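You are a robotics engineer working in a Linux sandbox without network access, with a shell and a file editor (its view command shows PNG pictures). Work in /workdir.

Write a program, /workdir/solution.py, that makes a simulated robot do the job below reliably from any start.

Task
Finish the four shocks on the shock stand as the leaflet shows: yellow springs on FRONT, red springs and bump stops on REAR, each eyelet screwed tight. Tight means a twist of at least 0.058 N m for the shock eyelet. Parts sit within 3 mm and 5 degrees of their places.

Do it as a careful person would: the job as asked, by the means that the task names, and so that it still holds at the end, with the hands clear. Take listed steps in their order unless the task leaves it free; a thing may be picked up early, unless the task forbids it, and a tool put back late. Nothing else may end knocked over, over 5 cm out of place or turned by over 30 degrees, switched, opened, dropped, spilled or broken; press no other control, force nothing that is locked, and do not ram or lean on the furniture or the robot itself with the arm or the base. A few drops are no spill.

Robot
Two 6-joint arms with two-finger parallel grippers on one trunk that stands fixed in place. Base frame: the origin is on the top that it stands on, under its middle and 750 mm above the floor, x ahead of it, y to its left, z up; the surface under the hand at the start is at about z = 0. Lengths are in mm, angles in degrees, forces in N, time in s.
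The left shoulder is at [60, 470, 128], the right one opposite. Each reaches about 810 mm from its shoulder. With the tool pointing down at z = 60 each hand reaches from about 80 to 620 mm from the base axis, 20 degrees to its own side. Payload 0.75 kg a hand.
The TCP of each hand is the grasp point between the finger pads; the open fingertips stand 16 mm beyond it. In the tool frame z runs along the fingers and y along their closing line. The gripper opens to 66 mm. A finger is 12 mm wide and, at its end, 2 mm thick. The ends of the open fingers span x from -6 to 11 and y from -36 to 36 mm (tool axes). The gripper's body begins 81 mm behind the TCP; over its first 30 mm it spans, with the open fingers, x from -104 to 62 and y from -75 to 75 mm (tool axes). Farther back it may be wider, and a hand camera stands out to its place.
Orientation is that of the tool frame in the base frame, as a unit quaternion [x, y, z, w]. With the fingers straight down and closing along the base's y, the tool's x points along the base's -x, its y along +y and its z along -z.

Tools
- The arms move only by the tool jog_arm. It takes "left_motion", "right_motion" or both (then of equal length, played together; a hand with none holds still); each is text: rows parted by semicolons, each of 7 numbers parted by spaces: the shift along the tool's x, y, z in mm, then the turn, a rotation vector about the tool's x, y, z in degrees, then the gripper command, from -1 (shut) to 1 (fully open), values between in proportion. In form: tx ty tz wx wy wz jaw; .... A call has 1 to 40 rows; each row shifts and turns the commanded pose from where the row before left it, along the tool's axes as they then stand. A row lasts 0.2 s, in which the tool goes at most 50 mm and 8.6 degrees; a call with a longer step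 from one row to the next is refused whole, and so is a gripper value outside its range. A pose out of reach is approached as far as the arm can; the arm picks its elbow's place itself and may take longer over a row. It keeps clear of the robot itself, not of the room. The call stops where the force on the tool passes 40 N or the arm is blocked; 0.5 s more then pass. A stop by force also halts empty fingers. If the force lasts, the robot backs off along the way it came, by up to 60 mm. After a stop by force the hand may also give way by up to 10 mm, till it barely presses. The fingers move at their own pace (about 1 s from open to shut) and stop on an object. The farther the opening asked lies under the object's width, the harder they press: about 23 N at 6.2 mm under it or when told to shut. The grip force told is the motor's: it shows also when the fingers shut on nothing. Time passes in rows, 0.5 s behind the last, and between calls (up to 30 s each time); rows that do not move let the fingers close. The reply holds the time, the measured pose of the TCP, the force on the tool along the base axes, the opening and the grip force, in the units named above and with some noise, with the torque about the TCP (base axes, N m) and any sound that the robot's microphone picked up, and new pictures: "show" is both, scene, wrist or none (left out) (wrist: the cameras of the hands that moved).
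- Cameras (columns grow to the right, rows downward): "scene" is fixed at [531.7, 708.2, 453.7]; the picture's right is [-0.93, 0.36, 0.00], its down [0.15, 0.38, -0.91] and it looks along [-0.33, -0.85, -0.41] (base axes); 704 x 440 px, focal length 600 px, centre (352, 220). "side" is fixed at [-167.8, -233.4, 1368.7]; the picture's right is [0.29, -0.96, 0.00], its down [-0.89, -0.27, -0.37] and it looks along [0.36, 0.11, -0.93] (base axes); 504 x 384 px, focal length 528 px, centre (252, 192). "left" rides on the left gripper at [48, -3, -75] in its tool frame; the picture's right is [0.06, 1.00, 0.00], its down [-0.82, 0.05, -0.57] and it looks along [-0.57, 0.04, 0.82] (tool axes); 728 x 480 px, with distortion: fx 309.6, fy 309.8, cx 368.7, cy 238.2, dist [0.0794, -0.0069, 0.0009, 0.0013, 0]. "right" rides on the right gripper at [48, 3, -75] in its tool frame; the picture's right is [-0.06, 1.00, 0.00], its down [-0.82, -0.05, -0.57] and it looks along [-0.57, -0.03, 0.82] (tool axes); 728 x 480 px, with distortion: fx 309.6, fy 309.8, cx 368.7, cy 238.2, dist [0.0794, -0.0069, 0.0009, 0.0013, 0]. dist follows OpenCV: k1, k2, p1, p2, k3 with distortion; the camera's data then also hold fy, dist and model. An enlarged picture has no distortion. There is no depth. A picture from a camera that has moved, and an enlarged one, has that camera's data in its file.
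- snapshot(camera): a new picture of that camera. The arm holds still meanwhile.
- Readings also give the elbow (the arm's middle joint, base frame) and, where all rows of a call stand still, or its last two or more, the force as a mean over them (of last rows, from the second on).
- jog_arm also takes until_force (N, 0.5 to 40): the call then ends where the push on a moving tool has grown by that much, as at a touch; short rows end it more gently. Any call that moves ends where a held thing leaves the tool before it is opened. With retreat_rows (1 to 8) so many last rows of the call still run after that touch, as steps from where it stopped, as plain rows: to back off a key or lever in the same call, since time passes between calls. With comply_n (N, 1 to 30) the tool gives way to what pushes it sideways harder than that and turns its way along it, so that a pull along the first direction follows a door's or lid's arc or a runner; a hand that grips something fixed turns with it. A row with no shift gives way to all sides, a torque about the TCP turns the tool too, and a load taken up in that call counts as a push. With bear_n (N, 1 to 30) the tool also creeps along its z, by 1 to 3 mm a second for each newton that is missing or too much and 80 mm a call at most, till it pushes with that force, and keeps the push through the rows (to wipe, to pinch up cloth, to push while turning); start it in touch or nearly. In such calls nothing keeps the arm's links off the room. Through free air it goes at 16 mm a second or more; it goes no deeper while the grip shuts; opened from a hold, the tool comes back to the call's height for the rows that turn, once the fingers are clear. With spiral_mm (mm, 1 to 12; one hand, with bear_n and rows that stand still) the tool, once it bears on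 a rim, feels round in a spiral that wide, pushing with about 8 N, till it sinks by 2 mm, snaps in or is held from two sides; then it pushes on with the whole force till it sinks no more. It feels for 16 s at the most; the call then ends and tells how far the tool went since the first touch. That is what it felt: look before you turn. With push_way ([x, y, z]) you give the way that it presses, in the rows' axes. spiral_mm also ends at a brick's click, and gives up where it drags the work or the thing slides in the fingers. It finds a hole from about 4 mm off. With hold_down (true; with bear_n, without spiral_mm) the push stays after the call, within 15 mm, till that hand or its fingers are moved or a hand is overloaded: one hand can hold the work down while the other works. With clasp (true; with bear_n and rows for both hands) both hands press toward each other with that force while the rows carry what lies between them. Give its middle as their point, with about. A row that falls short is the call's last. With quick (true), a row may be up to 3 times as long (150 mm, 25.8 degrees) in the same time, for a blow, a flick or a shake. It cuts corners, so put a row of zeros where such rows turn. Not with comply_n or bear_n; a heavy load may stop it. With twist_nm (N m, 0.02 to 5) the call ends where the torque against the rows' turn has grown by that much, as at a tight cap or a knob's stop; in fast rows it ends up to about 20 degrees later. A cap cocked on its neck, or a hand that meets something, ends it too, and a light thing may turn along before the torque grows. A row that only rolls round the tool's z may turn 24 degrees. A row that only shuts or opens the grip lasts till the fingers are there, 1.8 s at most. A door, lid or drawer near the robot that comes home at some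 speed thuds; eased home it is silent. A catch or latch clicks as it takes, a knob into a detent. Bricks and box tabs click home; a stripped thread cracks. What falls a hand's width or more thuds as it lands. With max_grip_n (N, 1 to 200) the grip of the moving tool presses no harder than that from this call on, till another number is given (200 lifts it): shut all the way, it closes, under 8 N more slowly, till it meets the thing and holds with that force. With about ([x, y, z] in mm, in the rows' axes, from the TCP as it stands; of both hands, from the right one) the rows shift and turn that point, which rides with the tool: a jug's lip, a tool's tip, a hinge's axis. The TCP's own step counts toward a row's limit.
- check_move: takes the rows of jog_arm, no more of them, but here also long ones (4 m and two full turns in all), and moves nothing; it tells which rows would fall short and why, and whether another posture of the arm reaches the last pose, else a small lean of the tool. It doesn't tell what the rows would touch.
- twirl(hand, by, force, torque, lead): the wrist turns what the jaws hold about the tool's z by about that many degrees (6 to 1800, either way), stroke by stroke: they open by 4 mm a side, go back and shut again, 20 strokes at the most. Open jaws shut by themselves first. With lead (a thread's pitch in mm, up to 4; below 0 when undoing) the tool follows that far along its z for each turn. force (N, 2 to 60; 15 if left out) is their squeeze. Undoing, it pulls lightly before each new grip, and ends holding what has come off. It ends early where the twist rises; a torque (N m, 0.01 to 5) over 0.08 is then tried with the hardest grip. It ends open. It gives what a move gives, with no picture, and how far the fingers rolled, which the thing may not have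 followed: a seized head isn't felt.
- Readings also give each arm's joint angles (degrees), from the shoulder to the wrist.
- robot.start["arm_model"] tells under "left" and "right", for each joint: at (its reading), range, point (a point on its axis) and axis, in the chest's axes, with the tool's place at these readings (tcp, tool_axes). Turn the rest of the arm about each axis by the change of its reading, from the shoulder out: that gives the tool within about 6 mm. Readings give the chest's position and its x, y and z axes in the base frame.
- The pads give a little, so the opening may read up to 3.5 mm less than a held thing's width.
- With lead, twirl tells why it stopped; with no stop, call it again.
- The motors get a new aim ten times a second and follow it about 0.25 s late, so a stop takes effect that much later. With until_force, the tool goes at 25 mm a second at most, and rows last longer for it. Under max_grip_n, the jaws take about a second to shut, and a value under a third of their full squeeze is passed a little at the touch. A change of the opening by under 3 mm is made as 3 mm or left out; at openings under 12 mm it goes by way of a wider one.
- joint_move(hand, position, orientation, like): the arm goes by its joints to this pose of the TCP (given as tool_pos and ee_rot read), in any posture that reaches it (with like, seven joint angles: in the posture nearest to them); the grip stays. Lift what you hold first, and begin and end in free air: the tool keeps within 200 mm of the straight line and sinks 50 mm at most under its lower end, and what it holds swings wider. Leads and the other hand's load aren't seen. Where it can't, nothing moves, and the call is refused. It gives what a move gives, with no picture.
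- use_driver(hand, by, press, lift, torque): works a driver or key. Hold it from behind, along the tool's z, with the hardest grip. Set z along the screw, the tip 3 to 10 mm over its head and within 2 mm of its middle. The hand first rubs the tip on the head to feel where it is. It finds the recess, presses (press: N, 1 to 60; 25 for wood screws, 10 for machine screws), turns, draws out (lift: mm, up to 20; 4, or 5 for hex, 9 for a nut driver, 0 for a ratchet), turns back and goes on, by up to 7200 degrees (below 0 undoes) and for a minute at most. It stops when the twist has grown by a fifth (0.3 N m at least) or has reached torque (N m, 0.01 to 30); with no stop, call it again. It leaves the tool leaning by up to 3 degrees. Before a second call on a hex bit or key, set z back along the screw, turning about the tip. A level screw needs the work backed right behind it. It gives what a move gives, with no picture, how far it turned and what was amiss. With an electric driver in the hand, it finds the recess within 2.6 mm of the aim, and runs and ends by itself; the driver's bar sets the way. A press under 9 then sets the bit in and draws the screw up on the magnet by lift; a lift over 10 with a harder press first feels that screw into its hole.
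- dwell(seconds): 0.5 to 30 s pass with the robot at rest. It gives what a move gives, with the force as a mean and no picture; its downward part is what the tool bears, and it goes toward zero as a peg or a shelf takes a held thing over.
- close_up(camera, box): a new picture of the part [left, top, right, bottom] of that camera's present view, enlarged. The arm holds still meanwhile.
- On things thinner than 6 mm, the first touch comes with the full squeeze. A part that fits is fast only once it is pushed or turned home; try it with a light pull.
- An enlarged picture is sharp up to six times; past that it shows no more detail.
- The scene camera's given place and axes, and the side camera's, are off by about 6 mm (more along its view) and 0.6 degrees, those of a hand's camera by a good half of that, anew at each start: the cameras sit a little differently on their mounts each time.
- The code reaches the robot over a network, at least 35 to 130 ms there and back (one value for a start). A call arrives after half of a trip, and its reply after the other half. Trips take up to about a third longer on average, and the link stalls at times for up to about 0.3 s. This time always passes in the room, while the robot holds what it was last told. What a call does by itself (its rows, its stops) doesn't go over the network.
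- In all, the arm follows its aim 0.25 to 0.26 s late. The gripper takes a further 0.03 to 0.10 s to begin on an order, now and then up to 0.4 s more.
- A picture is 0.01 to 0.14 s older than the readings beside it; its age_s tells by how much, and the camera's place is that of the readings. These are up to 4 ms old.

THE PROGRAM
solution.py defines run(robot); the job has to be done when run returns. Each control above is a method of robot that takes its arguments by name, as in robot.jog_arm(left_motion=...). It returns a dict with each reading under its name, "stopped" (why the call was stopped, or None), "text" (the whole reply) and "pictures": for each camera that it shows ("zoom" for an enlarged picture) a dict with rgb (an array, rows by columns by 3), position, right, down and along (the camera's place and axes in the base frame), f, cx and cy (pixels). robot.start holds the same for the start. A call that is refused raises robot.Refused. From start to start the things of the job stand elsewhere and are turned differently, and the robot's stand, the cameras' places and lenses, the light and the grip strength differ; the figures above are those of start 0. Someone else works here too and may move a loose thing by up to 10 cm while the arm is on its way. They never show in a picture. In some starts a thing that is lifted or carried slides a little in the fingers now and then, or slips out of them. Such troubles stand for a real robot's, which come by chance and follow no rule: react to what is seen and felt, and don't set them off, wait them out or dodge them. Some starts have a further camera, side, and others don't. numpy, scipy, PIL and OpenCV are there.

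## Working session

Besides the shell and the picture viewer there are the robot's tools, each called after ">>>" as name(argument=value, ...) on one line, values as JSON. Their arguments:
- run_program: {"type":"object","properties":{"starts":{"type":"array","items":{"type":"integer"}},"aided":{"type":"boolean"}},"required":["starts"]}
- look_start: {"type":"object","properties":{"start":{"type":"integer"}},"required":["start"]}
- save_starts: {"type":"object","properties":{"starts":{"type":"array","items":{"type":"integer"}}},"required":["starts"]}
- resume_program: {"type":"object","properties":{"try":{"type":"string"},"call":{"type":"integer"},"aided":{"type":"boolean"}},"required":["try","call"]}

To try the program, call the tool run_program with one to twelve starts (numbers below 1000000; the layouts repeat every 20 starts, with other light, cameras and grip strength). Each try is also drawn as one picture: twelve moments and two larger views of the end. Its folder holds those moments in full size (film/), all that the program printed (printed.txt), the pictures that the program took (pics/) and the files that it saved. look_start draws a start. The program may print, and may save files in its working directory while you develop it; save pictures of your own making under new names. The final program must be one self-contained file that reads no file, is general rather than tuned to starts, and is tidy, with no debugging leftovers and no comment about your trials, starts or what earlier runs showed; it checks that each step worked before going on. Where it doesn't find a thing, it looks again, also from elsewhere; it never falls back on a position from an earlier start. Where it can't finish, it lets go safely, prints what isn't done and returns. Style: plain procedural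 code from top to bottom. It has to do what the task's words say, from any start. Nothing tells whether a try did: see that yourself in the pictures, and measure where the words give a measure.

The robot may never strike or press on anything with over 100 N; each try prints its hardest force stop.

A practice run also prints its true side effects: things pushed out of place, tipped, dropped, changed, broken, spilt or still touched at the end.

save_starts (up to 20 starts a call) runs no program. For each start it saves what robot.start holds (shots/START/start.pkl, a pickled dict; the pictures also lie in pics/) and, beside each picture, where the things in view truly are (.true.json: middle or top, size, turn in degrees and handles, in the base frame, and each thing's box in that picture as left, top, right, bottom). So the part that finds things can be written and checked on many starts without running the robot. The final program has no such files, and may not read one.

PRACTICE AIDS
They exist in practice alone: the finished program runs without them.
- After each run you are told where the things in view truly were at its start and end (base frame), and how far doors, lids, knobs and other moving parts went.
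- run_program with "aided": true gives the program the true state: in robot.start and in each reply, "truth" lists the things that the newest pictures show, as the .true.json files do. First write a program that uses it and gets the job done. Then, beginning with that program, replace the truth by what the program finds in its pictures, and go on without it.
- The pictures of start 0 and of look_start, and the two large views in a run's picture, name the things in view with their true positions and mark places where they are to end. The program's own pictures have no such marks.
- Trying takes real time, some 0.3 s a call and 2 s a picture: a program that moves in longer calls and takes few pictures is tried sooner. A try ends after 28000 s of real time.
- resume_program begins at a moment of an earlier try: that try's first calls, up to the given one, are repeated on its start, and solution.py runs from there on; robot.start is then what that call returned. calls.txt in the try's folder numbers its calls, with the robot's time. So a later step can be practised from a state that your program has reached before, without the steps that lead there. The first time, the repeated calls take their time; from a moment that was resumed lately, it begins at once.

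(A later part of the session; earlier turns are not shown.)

>>> run_program(starts=[501,506,514,527,532,548,603,611,705,709,717,718])

```text
start 501: the program ran to its end; ended at 1778 s after 900 calls; force stops 0; side effects: none; picture: runs/043_start501/film.png
truly, at the start (base frame, mm): preload collar middle [231.0, 224.0, 21.0], turned 145.0 degrees; short spring middle [430.0, 243.0, 47.0], turned -90.0 degrees; spring cup middle [237.0, -43.0, 22.0], turned -75.0 degrees; preload collar middle [286.0, -170.0, 21.0], turned 25.0 degrees; short spring middle [430.0, -135.0, 47.0], turned -90.0 degrees; spring cup middle [177.0, -112.0, 6.0], turned 143.0 degrees; preload collar middle [221.0, 45.0, 21.0], turned 100.0 degrees; long spring middle [408.0, 190.0, 54.0], turned -179.0 degrees; spring cup middle [253.0, 120.0, 22.0], turned 106.0 degrees; bump stop middle [430.0, 301.0, 22.0], turned -90.0 degrees; preload collar middle [207.0, -300.0, 5.0], turned -68.0 degrees; long spring middle [415.0, -176.0, 54.0], turned 122.0 degrees; spring cup middle [322.0, -282.0, 22.0], turned 21.0 degrees; bump stop middle [430.0, -251.0, 22.0], turned -90.0 degrees; shock eyelet middle [291.0, 307.0, 21.0], turned 30.0 degrees; shock eyelet middle [270.0, -251.0, 30.0], turned -90.0 degrees
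truly, at the end (base frame, mm): preload collar middle [351.0, 109.0, 50.0], turned 174.0 degrees; short spring middle [350.0, 109.0, 86.0], turned -31.0 degrees; spring cup middle [350.0, 53.0, 120.0], turned -107.0 degrees; preload collar middle [350.0, -3.0, 50.0], turned 24.0 degrees; short spring middle [351.0, 53.0, 86.0], turned 44.0 degrees; spring cup middle [350.0, -3.0, 134.0], turned 22.0 degrees; preload collar middle [351.0, 53.0, 50.0], turned 99.0 degrees; long spring middle [350.0, -3.0, 93.0], turned 136.0 degrees; spring cup middle [350.0, 109.0, 120.0], turned -152.0 degrees; bump stop middle [350.0, -3.0, 108.0], turned -78.0 degrees; preload collar middle [350.0, -59.0, 50.0], turned 80.0 degrees; long spring middle [350.0, -59.0, 93.0], turned 135.0 degrees; spring cup middle [350.0, -59.0, 134.0], turned 15.0 degrees; bump stop middle [350.0, -59.0, 108.0], turned -63.0 degrees; shock eyelet middle [350.0, 109.0, 140.0], turned 89.0 degrees; shock eyelet middle [350.0, -59.0, 154.0], turned -90.0 degrees
Mishap: the bump stop has slipped in the fingers.
Mishap: the long spring has slipped in the fingers.
Mishap: the cup has slipped in the fingers.
The eyelet of the outer REAR shock is tight at 0.16 N m.
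The eyelet of the inner REAR shock is tight at 0.15 N m.
The eyelet of the inner FRONT shock is tight at 0.12 N m.
The eyelet of the outer FRONT shock is tight at 0.12 N m.
All four shocks are finished.

start 506: the program ran to its end; ended at 1927 s after 999 calls; force stops 0; side effects: none; picture: runs/043_start506/film.png
truly, at the start (base frame, mm): preload collar middle [189.0, 288.0, 5.0], turned 58.0 degrees; short spring middle [430.0, 193.0, 47.0], turned -90.0 degrees; spring cup middle [264.0, 62.0, 22.0], turned -107.0 degrees; preload collar middle [336.0, -179.0, 21.0], turned -21.0 degrees; short spring middle [413.0, -199.0, 47.0], turned 57.0 degrees; spring cup middle [288.0, -377.0, 6.0], turned 11.0 degrees; preload collar middle [266.0, -80.0, 21.0], turned 56.0 degrees; long spring middle [430.0, 135.0, 54.0], turned -90.0 degrees; spring cup middle [285.0, -32.0, 22.0], turned 7.0 degrees; bump stop middle [430.0, 251.0, 22.0], turned -90.0 degrees; preload collar middle [201.0, -295.0, 13.0], turned 171.0 degrees; long spring middle [430.0, -243.0, 54.0], turned -90.0 degrees; spring cup middle [465.0, -371.0, 6.0], turned -124.0 degrees; bump stop middle [430.0, -301.0, 22.0], turned -90.0 degrees; shock eyelet middle [270.0, 251.0, 30.0], turned -90.0 degrees; shock eyelet middle [254.0, -318.0, 21.0], turned 179.0 degrees
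truly, at the end (base frame, mm): preload collar middle [351.0, 58.0, 50.0], turned 157.0 degrees; short spring middle [350.0, 59.0, 86.0], turned -91.0 degrees; spring cup middle [350.0, 58.0, 120.0], turned -32.0 degrees; preload collar middle [350.0, -54.0, 50.0], turned 114.0 degrees; short spring middle [350.0, 3.0, 86.0], turned 12.0 degrees; spring cup middle [351.0, -109.0, 134.0], turned 165.0 degrees; preload collar middle [351.0, 3.0, 50.0], turned 40.0 degrees; long spring middle [350.0, -53.0, 93.0], turned -59.0 degrees; spring cup middle [350.0, 2.0, 120.0], turned 21.0 degrees; bump stop middle [351.0, -53.0, 108.0], turned -77.0 degrees; preload collar middle [350.0, -110.0, 50.0], turned 98.0 degrees; long spring middle [351.0, -109.0, 93.0], turned -75.0 degrees; spring cup middle [350.0, -53.0, 134.0], turned 27.0 degrees; bump stop middle [350.0, -109.0, 108.0], turned -99.0 degrees; shock eyelet middle [351.0, 3.0, 140.0], turned -90.0 degrees; shock eyelet middle [350.0, -109.0, 154.0], turned 73.0 degrees
Mishap: practice slip.
Mishap: practice slip.
Mishap: practice slip.
Mishap: practice slip.
Mishap: the cup is no longer where it was.
Mishap: practice slip.
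Mishap: practice slip.
The eyelet of the outer REAR shock is tight at 0.12 N m.
The eyelet of the inner REAR shock is tight at 0.12 N m.
The eyelet of the inner FRONT shock is tight at 0.15 N m.
The eyelet of the outer FRONT shock is tight at 0.12 N m.
All four shocks are finished.

start 514: the program ran to its end; ended at 1884 s after 954 calls; force stops 0; side effects: none; picture: runs/043_start514/film.png
truly, at the start (base frame, mm): preload collar middle [252.0, 75.0, 21.0], turned -64.0 degrees; short spring middle [430.0, 243.0, 47.0], turned -90.0 degrees; spring cup middle [371.0, 352.0, 6.0], turned -82.0 degrees; preload collar middle [176.0, -277.0, 5.0], turned -38.0 degrees; short spring middle [430.0, -135.0, 47.0], turned -90.0 degrees; spring cup middle [505.0, -293.0, 6.0], turned -36.0 degrees; preload collar middle [255.0, 7.0, 21.0], turned -132.0 degrees; long spring middle [430.0, 185.0, 54.0], turned -90.0 degrees; spring cup middle [322.0, 364.0, 6.0], turned 17.0 degrees; bump stop middle [430.0, 301.0, 22.0], turned -90.0 degrees; preload collar middle [176.0, -216.0, 5.0], turned 156.0 degrees; long spring middle [412.0, -208.0, 54.0], turned -15.0 degrees; spring cup middle [453.0, -339.0, 6.0], turned 176.0 degrees; bump stop middle [430.0, -251.0, 22.0], turned -90.0 degrees; shock eyelet middle [270.0, 301.0, 30.0], turned -90.0 degrees; shock eyelet middle [255.0, -245.0, 21.0], turned 56.0 degrees
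truly, at the end (base frame, mm): preload collar middle [351.0, 109.0, 50.0], turned -50.0 degrees; short spring middle [351.0, 109.0, 86.0], turned -61.0 degrees; spring cup middle [351.0, 53.0, 120.0], turned -39.0 degrees; preload collar middle [351.0, -59.0, 50.0], turned -161.0 degrees; short spring middle [351.0, 53.0, 86.0], turned -151.0 degrees; spring cup middle [351.0, -3.0, 134.0], turned 95.0 degrees; preload collar middle [351.0, 53.0, 50.0], turned -44.0 degrees; long spring middle [350.0, -2.0, 93.0], turned -136.0 degrees; spring cup middle [351.0, 109.0, 120.0], turned 17.0 degrees; bump stop middle [351.0, -3.0, 108.0], turned -82.0 degrees; preload collar middle [351.0, -3.0, 50.0], turned 9.0 degrees; long spring middle [351.0, -58.0, 93.0], turned 0.0 degrees; spring cup middle [351.0, -59.0, 134.0], turned -35.0 degrees; bump stop middle [351.0, -59.0, 108.0], turned -143.0 degrees; shock eyelet middle [351.0, 53.0, 140.0], turned -90.0 degrees; shock eyelet middle [351.0, -3.0, 154.0], turned -89.0 degrees
Mishap: practice slip.
Mishap: practice slip.
Mishap: practice slip.
Mishap: practice slip.
Mishap: practice slip.
Mishap: practice slip.
The eyelet of the outer REAR shock is tight at 0.18 N m.
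The eyelet of the inner REAR shock is tight at 0.11 N m.
The eyelet of the inner FRONT shock is tight at 0.11 N m.
The eyelet of the outer FRONT shock is tight at 0.16 N m.
All four shocks are finished.

start 527: the program ran to its end; ended at 1884 s after 976 calls; force stops 0; side effects: none; picture: runs/043_start527/film.png
truly, at the start (base frame, mm): preload collar middle [227.0, 97.0, 21.0], turned 24.0 degrees; short spring middle [430.0, 165.0, 47.0], turned -93.0 degrees; spring cup middle [410.0, -59.0, 22.0], turned -171.0 degrees; preload collar middle [359.0, -376.0, 21.0], turned -129.0 degrees; short spring middle [430.0, -235.0, 47.0], turned -90.0 degrees; spring cup middle [221.0, -334.0, 22.0], turned 108.0 degrees; preload collar middle [199.0, 149.0, 12.0], turned 104.0 degrees; long spring middle [416.0, 67.0, 54.0], turned -40.0 degrees; spring cup middle [344.0, 98.0, 22.0], turned -94.0 degrees; bump stop middle [430.0, 201.0, 22.0], turned -90.0 degrees; preload collar middle [502.0, -327.0, 12.0], turned -132.0 degrees; long spring middle [430.0, -293.0, 54.0], turned -90.0 degrees; spring cup middle [202.0, -267.0, 12.0], turned -39.0 degrees; shock eyelet middle [270.0, 201.0, 30.0], turned -90.0 degrees; shock eyelet middle [270.0, -351.0, 30.0], turned -90.0 degrees; shock eyelet middle [350.0, 201.0, 30.0], turned -90.0 degrees
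truly, at the end (base frame, mm): preload collar middle [351.0, -47.0, 50.0], turned 101.0 degrees; short spring middle [350.0, 10.0, 86.0], turned -64.0 degrees; spring cup middle [350.0, -46.0, 120.0], turned -126.0 degrees; preload collar middle [351.0, -158.0, 50.0], turned 172.0 degrees; short spring middle [350.0, -46.0, 86.0], turned -90.0 degrees; spring cup middle [351.0, -158.0, 134.0], turned -1.0 degrees; preload collar middle [351.0, 10.0, 50.0], turned -130.0 degrees; long spring middle [350.0, -102.0, 93.0], turned -11.0 degrees; spring cup middle [350.0, 10.0, 120.0], turned -110.0 degrees; bump stop middle [351.0, -102.0, 108.0], turned -99.0 degrees; preload collar middle [351.0, -102.0, 50.0], turned -138.0 degrees; long spring middle [351.0, -159.0, 93.0], turned -76.0 degrees; spring cup middle [351.0, -102.0, 134.0], turned -114.0 degrees; bump stop middle [351.0, -158.0, 108.0], turned -67.0 degrees; shock eyelet middle [351.0, -46.0, 140.0], turned -89.0 degrees; shock eyelet middle [351.0, -158.0, 154.0], turned -89.0 degrees
Mishap: practice slip.
Mishap: the collar is no longer where it was.
Mishap: practice slip.
Mishap: practice slip.
Mishap: practice slip.
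Mishap: practice slip.
Mishap: practice slip.
The eyelet of the outer REAR shock is tight at 0.13 N m.
The eyelet of the inner REAR shock is tight at 0.15 N m.
The eyelet of the inner FRONT shock is tight at 0.12 N m.
The eyelet of the outer FRONT shock is tight at 0.18 N m.
All four shocks are finished.

start 532: the program ran to its end; ended at 3885 s after 1745 calls; force stops 1, the hardest at 47 N; side effects: none; picture: runs/043_start532/film.png
truly, at the start (base frame, mm): preload collar middle [180.0, 80.0, 5.0], turned 39.0 degrees; short spring middle [430.0, 143.0, 47.0], turned -90.0 degrees; spring cup middle [199.0, 186.0, 10.0], turned 24.0 degrees; preload collar middle [171.0, -346.0, 5.0], turned 45.0 degrees; short spring middle [430.0, -235.0, 47.0], turned -90.0 degrees; spring cup middle [415.0, -409.0, 6.0], turned -74.0 degrees; preload collar middle [190.0, 243.0, 5.0], turned 8.0 degrees; long spring middle [415.0, 101.0, 54.0], turned 52.0 degrees; spring cup middle [479.0, 71.0, 22.0], turned 24.0 degrees; bump stop middle [430.0, 201.0, 22.0], turned -90.0 degrees; preload collar middle [486.0, -350.0, 21.0], turned 28.0 degrees; long spring middle [430.0, -293.0, 54.0], turned -90.0 degrees; spring cup middle [347.0, -243.0, 22.0], turned 157.0 degrees; bump stop middle [421.0, -360.0, 22.0], turned 135.0 degrees; shock eyelet middle [270.0, 201.0, 30.0], turned -90.0 degrees; shock eyelet middle [256.0, -368.0, 21.0], turned 106.0 degrees
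truly, at the end (base frame, mm): preload collar middle [350.0, -46.0, 50.0], turned -171.0 degrees; short spring middle [350.0, 10.0, 86.0], turned -29.0 degrees; spring cup middle [351.0, 10.0, 120.0], turned 126.0 degrees; preload collar middle [351.0, -103.0, 50.0], turned -135.0 degrees; short spring middle [351.0, -47.0, 86.0], turned -91.0 degrees; spring cup middle [350.0, -158.0, 134.0], turned 73.0 degrees; preload collar middle [350.0, 10.0, 51.0], turned 145.0 degrees; long spring middle [350.0, -102.0, 93.0], turned 51.0 degrees; spring cup middle [351.0, -46.0, 120.0], turned -20.0 degrees; bump stop middle [351.0, -102.0, 108.0], turned -37.0 degrees; preload collar middle [351.0, -158.0, 50.0], turned 60.0 degrees; long spring middle [350.0, -158.0, 93.0], turned -76.0 degrees; spring cup middle [350.0, -102.0, 134.0], turned -85.0 degrees; bump stop middle [351.0, -159.0, 108.0], turned 120.0 degrees; shock eyelet middle [351.0, -102.0, 154.0], turned 93.0 degrees; shock eyelet middle [240.0, -188.0, 30.0], turned -138.0 degrees
Mishap: practice slip.
Mishap: practice slip.
Mishap: practice slip.
Mishap: practice slip.
Mishap: practice slip.
Mishap: practice slip.
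The eyelet of the outer REAR shock is tight at 0.16 N m.
The eyelet of the inner REAR shock is tight at 0.15 N m.
The eyelet of the inner FRONT shock is tight at 0.12 N m.
Mishap: the eyelet is no longer where it was.
Mishap: no hand can take the eyelet where it lies.
Mishap: neither hand can look at that place.
Mishap: the right arm was stopped: stopped in row 14 (right hand): the force on the tool passed its limit at 47 N (the readings are from after the stop); the commanded pose is now the measured one.
Mishap: the eyelet is no longer where it was.
Mishap: the fingers did not get down round the eyelet.
Mishap: the fingers closed without the eyelet.
Mishap: the fingers did not get down round the eyelet.
Mishap: neither hand can look at that place.
Mishap: neither hand can look at that place.
Mishap: the eyelet is no longer where it was.
Mishap: neither hand can look at that place.
Mishap: neither hand can look at that place.
Mishap: neither hand can look at that place.
Mishap: neither hand can look at that place.
Mishap: neither hand can look at that place.
Mishap: neither hand can look at that place.
Mishap: the eyelet is no longer where it was.
Mishap: neither hand can look at that place.
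Mishap: neither hand can look at that place.
Mishap: neither hand can look at that place.
Mishap: neither hand can look at that place.
Traceback (most recent call last):
  File "solution.py", line 1941, in bring_part
    part = shock.pop("stuck", None) or find_part(kind)
                                       ~~~~~~~~~^^^^^^
  File "solution.py", line 1451, in find_part
    survey()
    ~~~~~~^^
  File "solution.py", line 2204, in survey
    if WORLD['surveys']>=12: raise RuntimeError('too many surveys')
                             ^^^^^^^^^^^^^^^^^^^^^^^^^^^^^^^^^^^^^^
RuntimeError: too many surveys

start 548: the program ran to its end; ended at 1729 s after 924 calls; force stops 0; side effects: none; picture: runs/043_start548/film.png
truly, at the start (base frame, mm): preload collar middle [180.0, 263.0, 5.0], turned -38.0 degrees; short spring middle [426.0, 266.0, 47.0], turned 61.0 degrees; spring cup middle [418.0, 34.0, 22.0], turned -77.0 degrees; preload collar middle [234.0, -342.0, 5.0], turned 155.0 degrees; short spring middle [430.0, -135.0, 47.0], turned -90.0 degrees; spring cup middle [470.0, -279.0, 22.0], turned -117.0 degrees; preload collar middle [425.0, 93.0, 21.0], turned 4.0 degrees; long spring middle [430.0, 185.0, 54.0], turned -90.0 degrees; spring cup middle [479.0, 177.0, 22.0], turned -109.0 degrees; bump stop middle [430.0, 301.0, 22.0], turned -90.0 degrees; preload collar middle [202.0, -113.0, 13.0], turned -90.0 degrees; long spring middle [430.0, -193.0, 54.0], turned -90.0 degrees; spring cup middle [314.0, -323.0, 6.0], turned -98.0 degrees; shock eyelet middle [270.0, 301.0, 30.0], turned -90.0 degrees; shock eyelet middle [270.0, -251.0, 30.0], turned -90.0 degrees; shock eyelet middle [350.0, 301.0, 30.0], turned -90.0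 degrees
truly, at the end (base frame, mm): preload collar middle [350.0, 109.0, 50.0], turned 81.0 degrees; short spring middle [351.0, 109.0, 86.0], turned 105.0 degrees; spring cup middle [350.0, 54.0, 120.0], turned -17.0 degrees; preload collar middle [350.0, -59.0, 50.0], turned -46.0 degrees; short spring middle [350.0, 53.0, 86.0], turned -91.0 degrees; spring cup middle [350.0, -3.0, 134.0], turned -55.0 degrees; preload collar middle [350.0, 53.0, 50.0], turned -88.0 degrees; long spring middle [350.0, -3.0, 93.0], turned -135.0 degrees; spring cup middle [350.0, 109.0, 120.0], turned -38.0 degrees; bump stop middle [350.0, -3.0, 108.0], turned -60.0 degrees; preload collar middle [350.0, -3.0, 50.0], turned 90.0 degrees; long spring middle [351.0, -58.0, 93.0], turned -77.0 degrees; spring cup middle [350.0, -58.0, 134.0], turned 51.0 degrees; bump stop middle [350.0, -58.0, 108.0], turned -62.0 degrees; shock eyelet middle [350.0, 54.0, 140.0], turned -89.0 degrees; shock eyelet middle [350.0, -58.0, 154.0], turned -89.0 degrees
Mishap: practice slip.
Mishap: practice slip.
Mishap: practice slip.
Mishap: practice slip.
Mishap: practice slip.
The eyelet of the outer REAR shock is tight at 0.13 N m.
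Mishap: practice slip.
The eyelet of the inner REAR shock is tight at 0.18 N m.
The eyelet of the inner FRONT shock is tight at 0.15 N m.
The eyelet of the outer FRONT shock is tight at 0.14 N m.
All four shocks are finished.

start 603: the program ran to its end; ended at 2415 s after 1171 calls; force stops 0; side effects: none; picture: runs/043_start603/film.png
truly, at the start (base frame, mm): preload collar middle [301.0, 266.0, 21.0], turned 169.0 degrees; short spring middle [430.0, 243.0, 47.0], turned -90.0 degrees; spring cup middle [197.0, 260.0, 6.0], turned 13.0 degrees; preload collar middle [250.0, -188.0, 21.0], turned 78.0 degrees; short spring middle [430.0, -135.0, 47.0], turned -90.0 degrees; spring cup middle [391.0, -320.0, 6.0], turned -54.0 degrees; preload collar middle [260.0, 51.0, 21.0], turned -153.0 degrees; long spring middle [430.0, 185.0, 54.0], turned -90.0 degrees; spring cup middle [251.0, 255.0, 22.0], turned 140.0 degrees; bump stop middle [414.0, 282.0, 22.0], turned -108.0 degrees; preload collar middle [343.0, -311.0, 5.0], turned 25.0 degrees; long spring middle [430.0, -193.0, 54.0], turned -90.0 degrees; spring cup middle [223.0, -298.0, 6.0], turned -152.0 degrees; bump stop middle [430.0, -251.0, 22.0], turned -90.0 degrees; shock eyelet middle [270.0, 301.0, 30.0], turned -90.0 degrees; shock eyelet middle [270.0, -251.0, 30.0], turned -90.0 degrees
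truly, at the end (base frame, mm): preload collar middle [351.0, 109.0, 50.0], turned 152.0 degrees; short spring middle [351.0, 108.0, 86.0], turned -91.0 degrees; spring cup middle [351.0, 108.0, 120.0], turned -52.0 degrees; preload collar middle [350.0, -59.0, 50.0], turned 59.0 degrees; short spring middle [350.0, 53.0, 86.0], turned -91.0 degrees; spring cup middle [350.0, -59.0, 134.0], turned 169.0 degrees; preload collar middle [351.0, 53.0, 50.0], turned -79.0 degrees; long spring middle [350.0, -3.0, 93.0], turned -136.0 degrees; spring cup middle [350.0, 53.0, 120.0], turned -176.0 degrees; bump stop middle [350.0, -59.0, 108.0], turned -68.0 degrees; preload collar middle [350.0, -4.0, 50.0], turned -151.0 degrees; long spring middle [351.0, -60.0, 93.0], turned -76.0 degrees; spring cup middle [350.0, -3.0, 134.0], turned -5.0 degrees; bump stop middle [351.0, -4.0, 108.0], turned -54.0 degrees; shock eyelet middle [350.0, -3.0, 154.0], turned 79.0 degrees; shock eyelet middle [351.0, 109.0, 140.0], turned 91.0 degrees
Mishap: practice drop.
Mishap: practice: left unmapped.
Mishap: practice drop.
Mishap: practice: left unmapped.
Mishap: something is where the eyelet was to be put down.
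The eyelet of the outer REAR shock is tight at 0.11 N m.
The eyelet of the inner REAR shock is tight at 0.15 N m.
The eyelet of the inner FRONT shock is tight at 0.12 N m.
The eyelet of the outer FRONT shock is tight at 0.15 N m.
All four shocks are finished.

start 611: the program ran to its end; ended at 2484 s after 1233 calls; force stops 0; side effects: none; picture: runs/043_start611/film.png
truly, at the start (base frame, mm): preload collar middle [178.0, 149.0, 5.0], turned -10.0 degrees; short spring middle [430.0, 243.0, 47.0], turned -90.0 degrees; spring cup middle [449.0, -80.0, 22.0], turned 12.0 degrees; preload collar middle [371.0, -318.0, 5.0], turned -56.0 degrees; short spring middle [430.0, -160.0, 47.0], turned -21.0 degrees; spring cup middle [222.0, -259.0, 22.0], turned -80.0 degrees; preload collar middle [171.0, 235.0, 5.0], turned -37.0 degrees; long spring middle [430.0, 185.0, 54.0], turned -90.0 degrees; spring cup middle [414.0, 49.0, 22.0], turned 139.0 degrees; bump stop middle [430.0, 301.0, 22.0], turned -90.0 degrees; preload collar middle [518.0, -299.0, 5.0], turned -63.0 degrees; long spring middle [435.0, -214.0, 54.0], turned 96.0 degrees; spring cup middle [255.0, -135.0, 22.0], turned -179.0 degrees; bump stop middle [430.0, -251.0, 22.0], turned -90.0 degrees; shock eyelet middle [261.0, 318.0, 21.0], turned 160.0 degrees; shock eyelet middle [270.0, -251.0, 30.0], turned -90.0 degrees
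truly, at the end (base frame, mm): preload collar middle [351.0, 52.0, 50.0], turned 108.0 degrees; short spring middle [351.0, 108.0, 86.0], turned -61.0 degrees; spring cup middle [351.0, 53.0, 120.0], turned -21.0 degrees; preload collar middle [351.0, -3.0, 50.0], turned 165.0 degrees; short spring middle [351.0, 53.0, 86.0], turned 76.0 degrees; spring cup middle [351.0, -59.0, 134.0], turned -49.0 degrees; preload collar middle [351.0, 108.0, 50.0], turned -24.0 degrees; long spring middle [351.0, -3.0, 93.0], turned -135.0 degrees; spring cup middle [351.0, 108.0, 120.0], turned -97.0 degrees; bump stop middle [351.0, -59.0, 108.0], turned -81.0 degrees; preload collar middle [351.0, -59.0, 50.0], turned 80.0 degrees; long spring middle [350.0, -60.0, 93.0], turned 126.0 degrees; spring cup middle [351.0, -3.0, 134.0], turned 149.0 degrees; bump stop middle [350.0, -3.0, 108.0], turned -99.0 degrees; shock eyelet middle [351.0, 53.0, 140.0], turned -89.0 degrees; shock eyelet middle [351.0, 109.0, 140.0], turned -88.0 degrees
Mishap: practice drop.
Mishap: the fingers closed without the collar.
Mishap: practice: left unmapped.
Mishap: practice drop.
Mishap: the fingers did not get down round the cup.
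Mishap: practice: left unmapped.
Mishap: something is where the eyelet was to be put down.
The eyelet of the outer REAR shock is tight at 0.14 N m.
The eyelet of the inner REAR shock is tight at 0.14 N m.
The eyelet of the inner FRONT shock is tight at 0.15 N m.
The eyelet of the outer FRONT shock is tight at 0.14 N m.
All four shocks are finished.

start 705: the program ran to its end; ended at 2033 s after 1010 calls; force stops 0; side effects: none; picture: runs/043_start705/film.png
truly, at the start (base frame, mm): preload collar middle [196.0, 151.0, 5.0], turned -46.0 degrees; short spring middle [442.0, 163.0, 47.0], turned -43.0 degrees; spring cup middle [245.0, 39.0, 22.0], turned 126.0 degrees; preload collar middle [500.0, -340.0, 13.0], turned -146.0 degrees; short spring middle [430.0, -235.0, 47.0], turned -90.0 degrees; spring cup middle [443.0, -409.0, 6.0], turned -105.0 degrees; preload collar middle [235.0, -98.0, 21.0], turned -147.0 degrees; long spring middle [430.0, 85.0, 54.0], turned -90.0 degrees; spring cup middle [322.0, 244.0, 13.0], turned 5.0 degrees; bump stop middle [430.0, 201.0, 22.0], turned -90.0 degrees; preload collar middle [374.0, -435.0, 5.0], turned -167.0 degrees; long spring middle [430.0, -293.0, 54.0], turned -90.0 degrees; spring cup middle [282.0, -427.0, 6.0], turned -159.0 degrees; bump stop middle [446.0, -344.0, 22.0], turned 115.0 degrees; shock eyelet middle [280.0, 215.0, 21.0], turned -37.0 degrees; shock eyelet middle [270.0, -351.0, 30.0], turned -90.0 degrees
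truly, at the end (base frame, mm): preload collar middle [350.0, 10.0, 50.0], turned 75.0 degrees; short spring middle [350.0, 10.0, 86.0], turned 30.0 degrees; spring cup middle [350.0, -46.0, 120.0], turned 65.0 degrees; preload collar middle [350.0, -102.0, 50.0], turned -155.0 degrees; short spring middle [350.0, -46.0, 86.0], turned -91.0 degrees; spring cup middle [350.0, -102.0, 134.0], turned 70.0 degrees; preload collar middle [350.0, -46.0, 50.0], turned -179.0 degrees; long spring middle [350.0, -102.0, 93.0], turned -60.0 degrees; spring cup middle [350.0, 10.0, 120.0], turned -168.0 degrees; bump stop middle [350.0, -102.0, 108.0], turned -81.0 degrees; preload collar middle [350.0, -158.0, 50.0], turned 13.0 degrees; long spring middle [350.0, -158.0, 93.0], turned -76.0 degrees; spring cup middle [350.0, -158.0, 134.0], turned 4.0 degrees; bump stop middle [350.0, -158.0, 108.0], turned 126.0 degrees; shock eyelet middle [350.0, 10.0, 140.0], turned -89.0 degrees; shock eyelet middle [350.0, -102.0, 154.0], turned 90.0 degrees
The eyelet of the outer REAR shock is tight at 0.15 N m.
The eyelet of the inner REAR shock is tight at 0.14 N m.
The eyelet of the inner FRONT shock is tight at 0.13 N m.
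The eyelet of the outer FRONT shock is tight at 0.12 N m.
All four shocks are finished.

start 709: the program ran to its end; ended at 1756 s after 914 calls; force stops 0; side effects: none; picture: runs/043_start709/film.png
truly, at the start (base frame, mm): preload collar middle [355.0, 249.0, 21.0], turned 3.0 degrees; short spring middle [447.0, 256.0, 47.0], turned -104.0 degrees; spring cup middle [226.0, 138.0, 22.0], turned 105.0 degrees; preload collar middle [511.0, -241.0, 5.0], turned -79.0 degrees; short spring middle [430.0, -135.0, 47.0], turned -90.0 degrees; spring cup middle [201.0, -296.0, 6.0], turned 166.0 degrees; preload collar middle [254.0, -47.0, 21.0], turned 162.0 degrees; long spring middle [430.0, 185.0, 54.0], turned -90.0 degrees; spring cup middle [414.0, 0.0, 22.0], turned -28.0 degrees; bump stop middle [430.0, 301.0, 22.0], turned -90.0 degrees; preload collar middle [476.0, -308.0, 5.0], turned -30.0 degrees; long spring middle [430.0, -193.0, 54.0], turned -90.0 degrees; spring cup middle [396.0, -304.0, 6.0], turned -162.0 degrees; bump stop middle [430.0, -251.0, 22.0], turned -90.0 degrees; shock eyelet middle [270.0, 301.0, 30.0], turned -90.0 degrees; shock eyelet middle [270.0, -251.0, 30.0], turned -90.0 degrees
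truly, at the end (base frame, mm): preload collar middle [351.0, 108.0, 50.0], turned -61.0 degrees; short spring middle [351.0, 108.0, 86.0], turned -135.0 degrees; spring cup middle [351.0, 108.0, 120.0], turned 120.0 degrees; preload collar middle [351.0, -4.0, 50.0], turned -19.0 degrees; short spring middle [350.0, 52.0, 86.0], turned -16.0 degrees; spring cup middle [351.0, -3.0, 134.0], turned -50.0 degrees; preload collar middle [351.0, 52.0, 50.0], turned -107.0 degrees; long spring middle [351.0, -4.0, 93.0], turned -136.0 degrees; spring cup middle [351.0, 52.0, 120.0], turned 47.0 degrees; bump stop middle [351.0, -4.0, 108.0], turned -81.0 degrees; preload collar middle [351.0, -60.0, 50.0], turned 119.0 degrees; long spring middle [351.0, -60.0, 93.0], turned -61.0 degrees; spring cup middle [351.0, -59.0, 134.0], turned 152.0 degrees; bump stop middle [351.0, -60.0, 108.0], turned -52.0 degrees; shock eyelet middle [351.0, 52.0, 140.0], turned -109.0 degrees; shock eyelet middle [351.0, -60.0, 154.0], turned -88.0 degrees
Mishap: the collar is no longer where it was.
The eyelet of the outer REAR shock is tight at 0.15 N m.
The eyelet of the inner REAR shock is tight at 0.17 N m.
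The eyelet of the inner FRONT shock is tight at 0.12 N m.
The eyelet of the outer FRONT shock is tight at 0.13 N m.
All four shocks are finished.

start 717: the program ran to its end; ended at 1770 s after 874 calls; force stops 0; side effects: none; picture: runs/043_start717/film.png
truly, at the start (base frame, mm): preload collar middle [287.0, 27.0, 21.0], turned -161.0 degrees; short spring middle [430.0, 243.0, 47.0], turned -90.0 degrees; spring cup middle [413.0, 27.0, 22.0], turned 48.0 degrees; preload collar middle [190.0, -143.0, 5.0], turned -34.0 degrees; short spring middle [430.0, -135.0, 47.0], turned -90.0 degrees; spring cup middle [175.0, -240.0, 6.0], turned -73.0 degrees; preload collar middle [215.0, 364.0, 5.0], turned -31.0 degrees; long spring middle [430.0, 185.0, 54.0], turned -90.0 degrees; spring cup middle [278.0, 119.0, 22.0], turned -59.0 degrees; bump stop middle [430.0, 301.0, 22.0], turned -90.0 degrees; long spring middle [430.0, -193.0, 54.0], turned -90.0 degrees; spring cup middle [234.0, -333.0, 6.0], turned -139.0 degrees; shock eyelet middle [270.0, 301.0, 30.0], turned -90.0 degrees; shock eyelet middle [270.0, -251.0, 30.0], turned -90.0 degrees; shock eyelet middle [350.0, 301.0, 30.0], turned -90.0 degrees; shock eyelet middle [367.0, -251.0, 21.0], turned -126.0 degrees
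truly, at the end (base frame, mm): preload collar middle [351.0, 53.0, 50.0], turned -58.0 degrees; short spring middle [351.0, 110.0, 86.0], turned -16.0 degrees; spring cup middle [351.0, 53.0, 120.0], turned 119.0 degrees; preload collar middle [350.0, -3.0, 50.0], turned 173.0 degrees; short spring middle [351.0, 54.0, 86.0], turned -91.0 degrees; spring cup middle [351.0, -3.0, 134.0], turned 166.0 degrees; preload collar middle [351.0, 110.0, 50.0], turned 178.0 degrees; long spring middle [351.0, -3.0, 93.0], turned -121.0 degrees; spring cup middle [351.0, 110.0, 120.0], turned -61.0 degrees; bump stop middle [350.0, -3.0, 108.0], turned -81.0 degrees; preload collar middle [351.0, -58.0, 50.0], turned 59.0 degrees; long spring middle [351.0, -58.0, 93.0], turned -61.0 degrees; spring cup middle [351.0, -58.0, 134.0], turned 11.0 degrees; bump stop middle [350.0, -58.0, 108.0], turned -21.0 degrees; shock eyelet middle [351.0, 53.0, 140.0], turned -107.0 degrees; shock eyelet middle [351.0, -59.0, 154.0], turned -90.0 degrees
The eyelet of the outer REAR shock is tight at 0.15 N m.
The eyelet of the inner REAR shock is tight at 0.16 N m.
The eyelet of the inner FRONT shock is tight at 0.14 N m.
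The eyelet of the outer FRONT shock is tight at 0.14 N m.
All four shocks are finished.

start 718: the program ran to its end; ended at 1871 s after 967 calls; force stops 0; side effects: none; picture: runs/043_start718/film.png
truly, at the start (base frame, mm): preload collar middle [259.0, -66.0, 21.0], turned 51.0 degrees; short spring middle [443.0, 262.0, 47.0], turned 103.0 degrees; spring cup middle [189.0, 17.0, 6.0], turned 106.0 degrees; preload collar middle [203.0, -233.0, 14.0], turned 163.0 degrees; short spring middle [430.0, -135.0, 47.0], turned -90.0 degrees; spring cup middle [178.0, -124.0, 6.0], turned 12.0 degrees; preload collar middle [396.0, 268.0, 21.0], turned -5.0 degrees; long spring middle [430.0, 185.0, 54.0], turned -90.0 degrees; spring cup middle [466.0, 95.0, 22.0], turned -97.0 degrees; bump stop middle [430.0, 301.0, 22.0], turned -90.0 degrees; preload collar middle [343.0, -325.0, 5.0], turned 143.0 degrees; long spring middle [430.0, -193.0, 54.0], turned -90.0 degrees; spring cup middle [302.0, -184.0, 22.0], turned -79.0 degrees; bump stop middle [446.0, -268.0, 22.0], turned -134.0 degrees; shock eyelet middle [286.0, 315.0, 21.0], turned 32.0 degrees; shock eyelet middle [270.0, -251.0, 30.0], turned -90.0 degrees
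truly, at the end (base frame, mm): preload collar middle [351.0, 53.0, 50.0], turned 125.0 degrees; short spring middle [351.0, 109.0, 86.0], turned 42.0 degrees; spring cup middle [351.0, 53.0, 120.0], turned 11.0 degrees; preload collar middle [350.0, -3.0, 50.0], turned 105.0 degrees; short spring middle [351.0, 53.0, 86.0], turned -122.0 degrees; spring cup middle [351.0, -3.0, 134.0], turned -97.0 degrees; preload collar middle [351.0, 109.0, 50.0], turned -48.0 degrees; long spring middle [351.0, -3.0, 93.0], turned -121.0 degrees; spring cup middle [351.0, 109.0, 120.0], turned -113.0 degrees; preload collar middle [350.0, -59.0, 50.0], turned -40.0 degrees; long spring middle [350.0, -58.0, 93.0], turned -76.0 degrees; spring cup middle [351.0, -59.0, 134.0], turned -50.0 degrees; bump stop middle [351.0, -59.0, 108.0], turned -55.0 degrees; shock eyelet middle [351.0, 109.0, 140.0], turned 92.0 degrees; shock eyelet middle [351.0, -3.0, 154.0], turned -90.0 degrees; shock eyelet middle [351.0, 53.0, 140.0], turned -89.0 degrees
The eyelet of the outer REAR shock is tight at 0.12 N m.
The eyelet of the inner REAR shock is tight at 0.11 N m.
The eyelet of the inner FRONT shock is tight at 0.13 N m.
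The eyelet of the outer FRONT shock is tight at 0.13 N m.
All four shocks are finished.
```

```bash
cd /workdir; grep -n 'checkpoint eyelet84' runs/043_start532/log.txt; n=$(grep 'checkpoint eyelet84' runs/043_start532/log.txt | awk '{print $1}'); awk -v a=$n '$1+0>=a' runs/043_start532/log.txt | grep -vE '^ *[0-9]+ +[0-9]+ (hover)' | sed -E 's/ +/ /g; s/\[ /[/g; s/0\.00/0/g' | cut -c1-170 | head -130
```

```text
525:1013 2727 == checkpoint eyelet84
1013 2727 on shock eyelet [0.13 -0.10 0.31] [-0.25 0.13 87.51] 19.46 0.35
1013 2727 == checkpoint eyelet84
1021 2742 examine eyelet [227.47 236.98 30.20] [230.71 237.59 26.69] 77.12 0.78 0.20
1029 2756 examine eyelet [544.10 -137.49 14.20] [526.42 -119.95 12.76] 3.31 0.97 0.25
1035 2768 examine eyelet [541.01 -231.94 14.20] [533.16 -237.99 7.35] 61.12 1.10 0.29
1035 2776 grip right 13.95 -178.12 -18.00 False
1038 2783 last look [0 0 -0] -21.69 0
1038 2783 TROUBLE the eyelet is no longer where it was
1044 2792 examine eyelet [533.16 -237.99 7.35] [550.48 -239.14 13.87] 9.07 0 0.19
1044 2792 SURVEY
1090 2878 examine eyelet [644.69 -200.52 14.20] [658.02 -209.87 14.68] 1.17 0.79 0.20
1096 2890 examine eyelet [607.35 -147.06 14.20] [589.94 -160.13 8.07] 87.13 0.67 0.18
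1102 2902 examine eyelet [571.28 -238.68 14.20] [563.38 -220.86 5.39] 91.99 0.61 0.16
1111 2920 examine eyelet [212.63 190.03 30.20] [215.18 209.13 9.58] 85.70 1.04 0.27
1111 2948 TROUBLE no hand can take the eyelet where it lies
1111 2948 SURVEY
1151 3025 examine eyelet [582.87 -218.88 14.20] [569.90 -200.81 7.05] 89.42 0.69 0.18
1157 3039 examine eyelet [212.56 -112.76 30.20] [211.54 -128.30 26.68] 91.20 0.85 0.22
1163 3050 examine eyelet [612.27 -242.75 14.20] [595.73 -229.98 16.27] 6.44 0.64 0.17
1169 3062 examine eyelet [359.65 -70.14 48.20] [375.82 -56.22 47.49] 5.28 0.35 0.09
1175 3075 examine eyelet [207.45 -203.46 14.20] [216.86 -200.84 7.03] 70.89 0.85 0.22
1181 3086 examine eyelet [430.10 -287.25 30.20] [434.68 -274.59 23.54] 79.11 0.43 0.11
1189 3102 examine eyelet [213.10 100.41 30.20] [216.49 113.54 10.10] 72.62 0.67 0.18
1189 3102 TROUBLE neither hand can look at that place
1189 3102 SURVEY
1233 3184 examine eyelet [640.36 -218.25 14.20] [637.88 -234.34 8.05] 82.44 0.49 0.13
1239 3200 examine eyelet [630.93 -185.77 14.20] [620.01 -204.68 8.37] 71.63 0.40 0.10
1245 3214 examine eyelet [221.62 -65.04 30.20] [206.34 -47.45 22.70] 80.62 0.64 0.17
1251 3227 examine eyelet [574.95 -219.47 14.20] [558.72 -236.67 9.34] 87.68 1.07 0.28
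1251 3240 grip right 10.56 -70.45 34.00 False
1254 3251 last look [-0.17 -0.06 0] 18.29 0.43
1256 3259 nudge [9.23 -4.85 16.77] [1.09 1.37 0 -1.22 1.89 3.71] [-0.77 -0.77 -1.84 0.09 0.68 -0.82] [-9.90 -5.00 12.30] 22.70
1257 3264 !! jog_arm stops so far: 1, the hardest at 47 N | stopped in row 14 (right hand): the force on the tool passed its limit at 47 N (the readings are from after th
1257 3264 TROUBLE the right arm was stopped: stopped in row 14 (right hand): the force on the tool passed its limit at 47 N (the readings are from after the stop); the co
1265 3277 examine eyelet [558.55 -236.73 9.34] [557.16 -225.98 10.64] 76.83 1.08 0.28
1265 3290 grip right 12.01 105.05 -44.00 False
1268 3300 last look [0.38 0.11 -0] -7.60 0.11
1268 3300 TROUBLE the eyelet is no longer where it was
1274 3314 examine eyelet [557.16 -225.98 10.64] [568.05 -239.43 10.84] 89.00 0.82 0.21
1274 3314 SURVEY
1318 3397 examine eyelet [442.85 105.74 30.20] [452.36 111.13 23.23] 83.86 0.68 0.18
1326 3411 examine eyelet [497.78 -60.04 14.20] [485.99 -78.33 20.28] 77.94 0.82 0.21
1334 3429 examine eyelet [493.05 132.93 14.20] [483.54 143.10 8.85] 84.55 0.86 0.22
1344 3445 examine eyelet [481.81 -43.32 30.20] [498.99 -41.06 29.29] 4.60 1.18 0.31
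1344 3445 grip right 10.32 103.76 -20 False
1349 3454 last look [0.54 0.17 0] -0.28 0.20
1351 3462 nudge [0.44 1.51 7.47] [0 1.17 -0.41 -0.05 0.21 0] [0.05 -0.40 -0.60 0.07 0.39 -0.08] [-8.70 -7.60 5.80] 18.60
1352 3466 nudge [-0.76 2.57 7.21] [0 0.84 1.63 -0.14 -1.68 0] [0.17 -0.26 -0.80 0.14 0.64 -0.40] [-2.10 -1.60 7.60] 18.60
1353 3469 nudge [-0.87 1.52 5.48] [0 0 1.27 -0.57 -1.04 0] [0.11 0.13 -1.33 0.03 1.22 -0.04] [0.60 1.50 5.90] 18.60
1353 3469 TROUBLE the fingers did not get down round the eyelet
1359 3485 examine eyelet [499.54 -40.89 29.29] [511.56 -31.23 24.52] 85.92 1.02 0.26
1359 3490 grip right 20.19 -86.64 18.00 False
1362 3500 last look [0.21 0.03 -0] 9.63 0.28
1365 3515 nudge [0.46 1.95 8.93] [0 0.76 0.53 -0.20 -1.03 0] [0.13 -1.10 0.55 -0.04 -0.56 0.03] [-1.60 -1.50 13.20] 21.80
1366 3516 nudge [-2.97 1.83 -2.04] [0 1.37 0.97 -0.22 -1.25 -0.42] [0.34 -0.27 0.86 -0.11 -0.63 -0.43] [-7.90 -5.00 5.60] 22.60
1367 3517 nudge [-2.89 3.64 -1.22] [-0.59 0.33 -0.88 0.83 0.68 0] [0.40 0.35 -0.44 0.08 0.19 0.01] [-9.70 -6.10 4.10] 22.60
1368 3518 shut [-1.20 4.67 -1.55] 0
1368 3518 TROUBLE the fingers closed without the eyelet
1375 3529 examine eyelet [511.78 -31.21 24.52] [529.99 -10.95 14.66] 2.12 1.16 0.30
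1375 3536 grip left 11.45 -83.55 -27.00 True
1380 3545 last look [-0.76 -0.15 -0] -4.56 0.17
1384 3550 nudge [-1.26 -1.39 3.80] [0 0 3.08 -1.14 -3.27 1.28] [-0.24 -0.40 0.10 0.26 0.06 -0.75] [3.10 -4.20 0.90] 18.50
1385 3550 nudge [-1.66 -0.36 3.05] [0 0 0 0.66 0.15 0.02] [-0.09 0.10 -0.22 -0.11 0.31 -0.02] [2.80 -3.80 0.20] 18.50
1386 3551 nudge [-1.50 -0.44 3.06] [0 0 0.67 0.26 -1.04 -0.04] [-0.08 -0.09 -0.47 0.02 0.80 -0.09] [-2.10 2.20 0.20] 18.40
1386 3551 TROUBLE the fingers did not get down round the eyelet
1386 3551 TROUBLE neither hand can look at that place
1386 3551 SURVEY
1426 3629 examine eyelet [577.13 -281.18 14.20] [561.57 -265.20 11.76] 71.39 0.96 0.25
1432 3641 examine eyelet [603.26 -284.71 14.20] [584.34 -263.66 8.20] 91.95 0.59 0.15
1439 3654 examine eyelet [608.75 -223.36 14.20] [602.17 -227.20 8.16] 75.10 0.47 0.12
1445 3667 examine eyelet [646.35 -235.19 14.20] [651.23 -218.39 7.62] 75.70 0.74 0.19
1445 3668 TROUBLE neither hand can look at that place
1453 3679 examine eyelet [549.64 99.89 14.20] [565.53 81.61 13.75] 1.43 1.06 0.27
1453 3686 grip left 11.66 -94.09 -27.00 True
1456 3693 last look [-0.71 -0.02 -0] -15.91 0.08
1456 3693 TROUBLE the eyelet is no longer where it was
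1463 3705 examine eyelet [565.53 81.61 13.75] [574.66 82.95 9.40] 100.77 0.80 0.21
1463 3705 SURVEY
1501 3775 TROUBLE neither hand can look at that place
1507 3788 examine eyelet [581.81 -260.08 14.20] [570.69 -267.44 8.79] 73.89 0.68 0.18
1513 3799 examine eyelet [634.54 -258.38 14.20] [644.52 -238.50 9.07] 81.85 0 0.02
1521 3812 examine eyelet [588.81 132.52 14.20] [575.67 124.73 13.33] 7.52 0.84 0.22
1521 3812 TROUBLE neither hand can look at that place
1521 3812 TROUBLE neither hand can look at that place
1527 3827 examine eyelet [549.00 79.60 14.20] [560.70 75.74 6.28] 68.33 0.72 0.19
1536 3845 examine eyelet [214.39 -245.72 30.20] [215.41 -233.75 10.40] 87.49 0.76 0.20
1536 3845 SURVEY
1574 3921 TROUBLE neither hand can look at that place
1574 3921 TROUBLE neither hand can look at that place
1582 3939 examine eyelet [569.08 -205.58 14.20] [570.89 -212.22 6.15] 66.72 0.79 0.21
1590 3955 examine eyelet [612.79 181.97 14.20] [599.30 167.82 8.42] 80.47 0.68 0.18
1596 3969 examine eyelet [212.61 2.93 30.20] [232.29 -15.56 9.76] 79.26 0.69 0.18
1602 3981 examine eyelet [212.18 188.32 30.20] [227.99 174.30 9.44] 73.70 0.77 0.20
1602 3981 SURVEY
1642 4066 examine eyelet [498.52 -168.92 14.20] [499.94 -153.52 24.50] 70.44 0.68 0.18
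1648 4079 examine eyelet [493.41 -139.18 14.20] [493.05 -151.02 8.57] 88.25 0.72 0.19
1655 4095 examine eyelet [568.08 -137.61 14.20] [549.88 -120.66 7.76] 80.88 0.93 0.24
1661 4107 examine eyelet [519.97 -174.00 14.20] [536.03 -157.99 13.14] 1.78 0 0.18
1661 4107 TROUBLE neither hand can look at that place
1667 4119 examine eyelet [569.47 -186.31 14.20] [562.28 -201.24 7.58] 51.46 1.03 0.27
1667 4124 grip right 15.39 165.89 27.00 False
1671 4133 last look [-0.01 -0.03 -0] -25.05 0.01
1671 4133 TROUBLE the eyelet is no longer where it was
1677 4143 examine eyelet [562.28 -201.24 7.58] [548.50 -185.59 14.30] 9.73 0.89 0.23
1677 4143 SURVEY
1723 4228 examine eyelet [213.27 -84.28 30.20] [214.57 -70.22 8.22] 97.06 0.89 0.23
1731 4240 examine eyelet [575.86 199.57 14.20] [556.23 190.16 13.38] 11.04 0.56 0.15
1739 4252 examine eyelet [558.76 -192.40 14.20] [559.34 -203.88 9.66] 74.69 0.74 0.19
1739 4252 TROUBLE neither hand can look at that place
1739 4252 TROUBLE neither hand can look at that place
1739 4252 TROUBLE neither hand can look at that place
1745 4261 examine eyelet [539.54 -54.56 14.20] [552.55 -75.19 3.69] 74.23 0.78 0.20
1745 4261 TROUBLE neither hand can look at that place
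1745 4261 Traceback (most recent call last):
1745 4261 END
```

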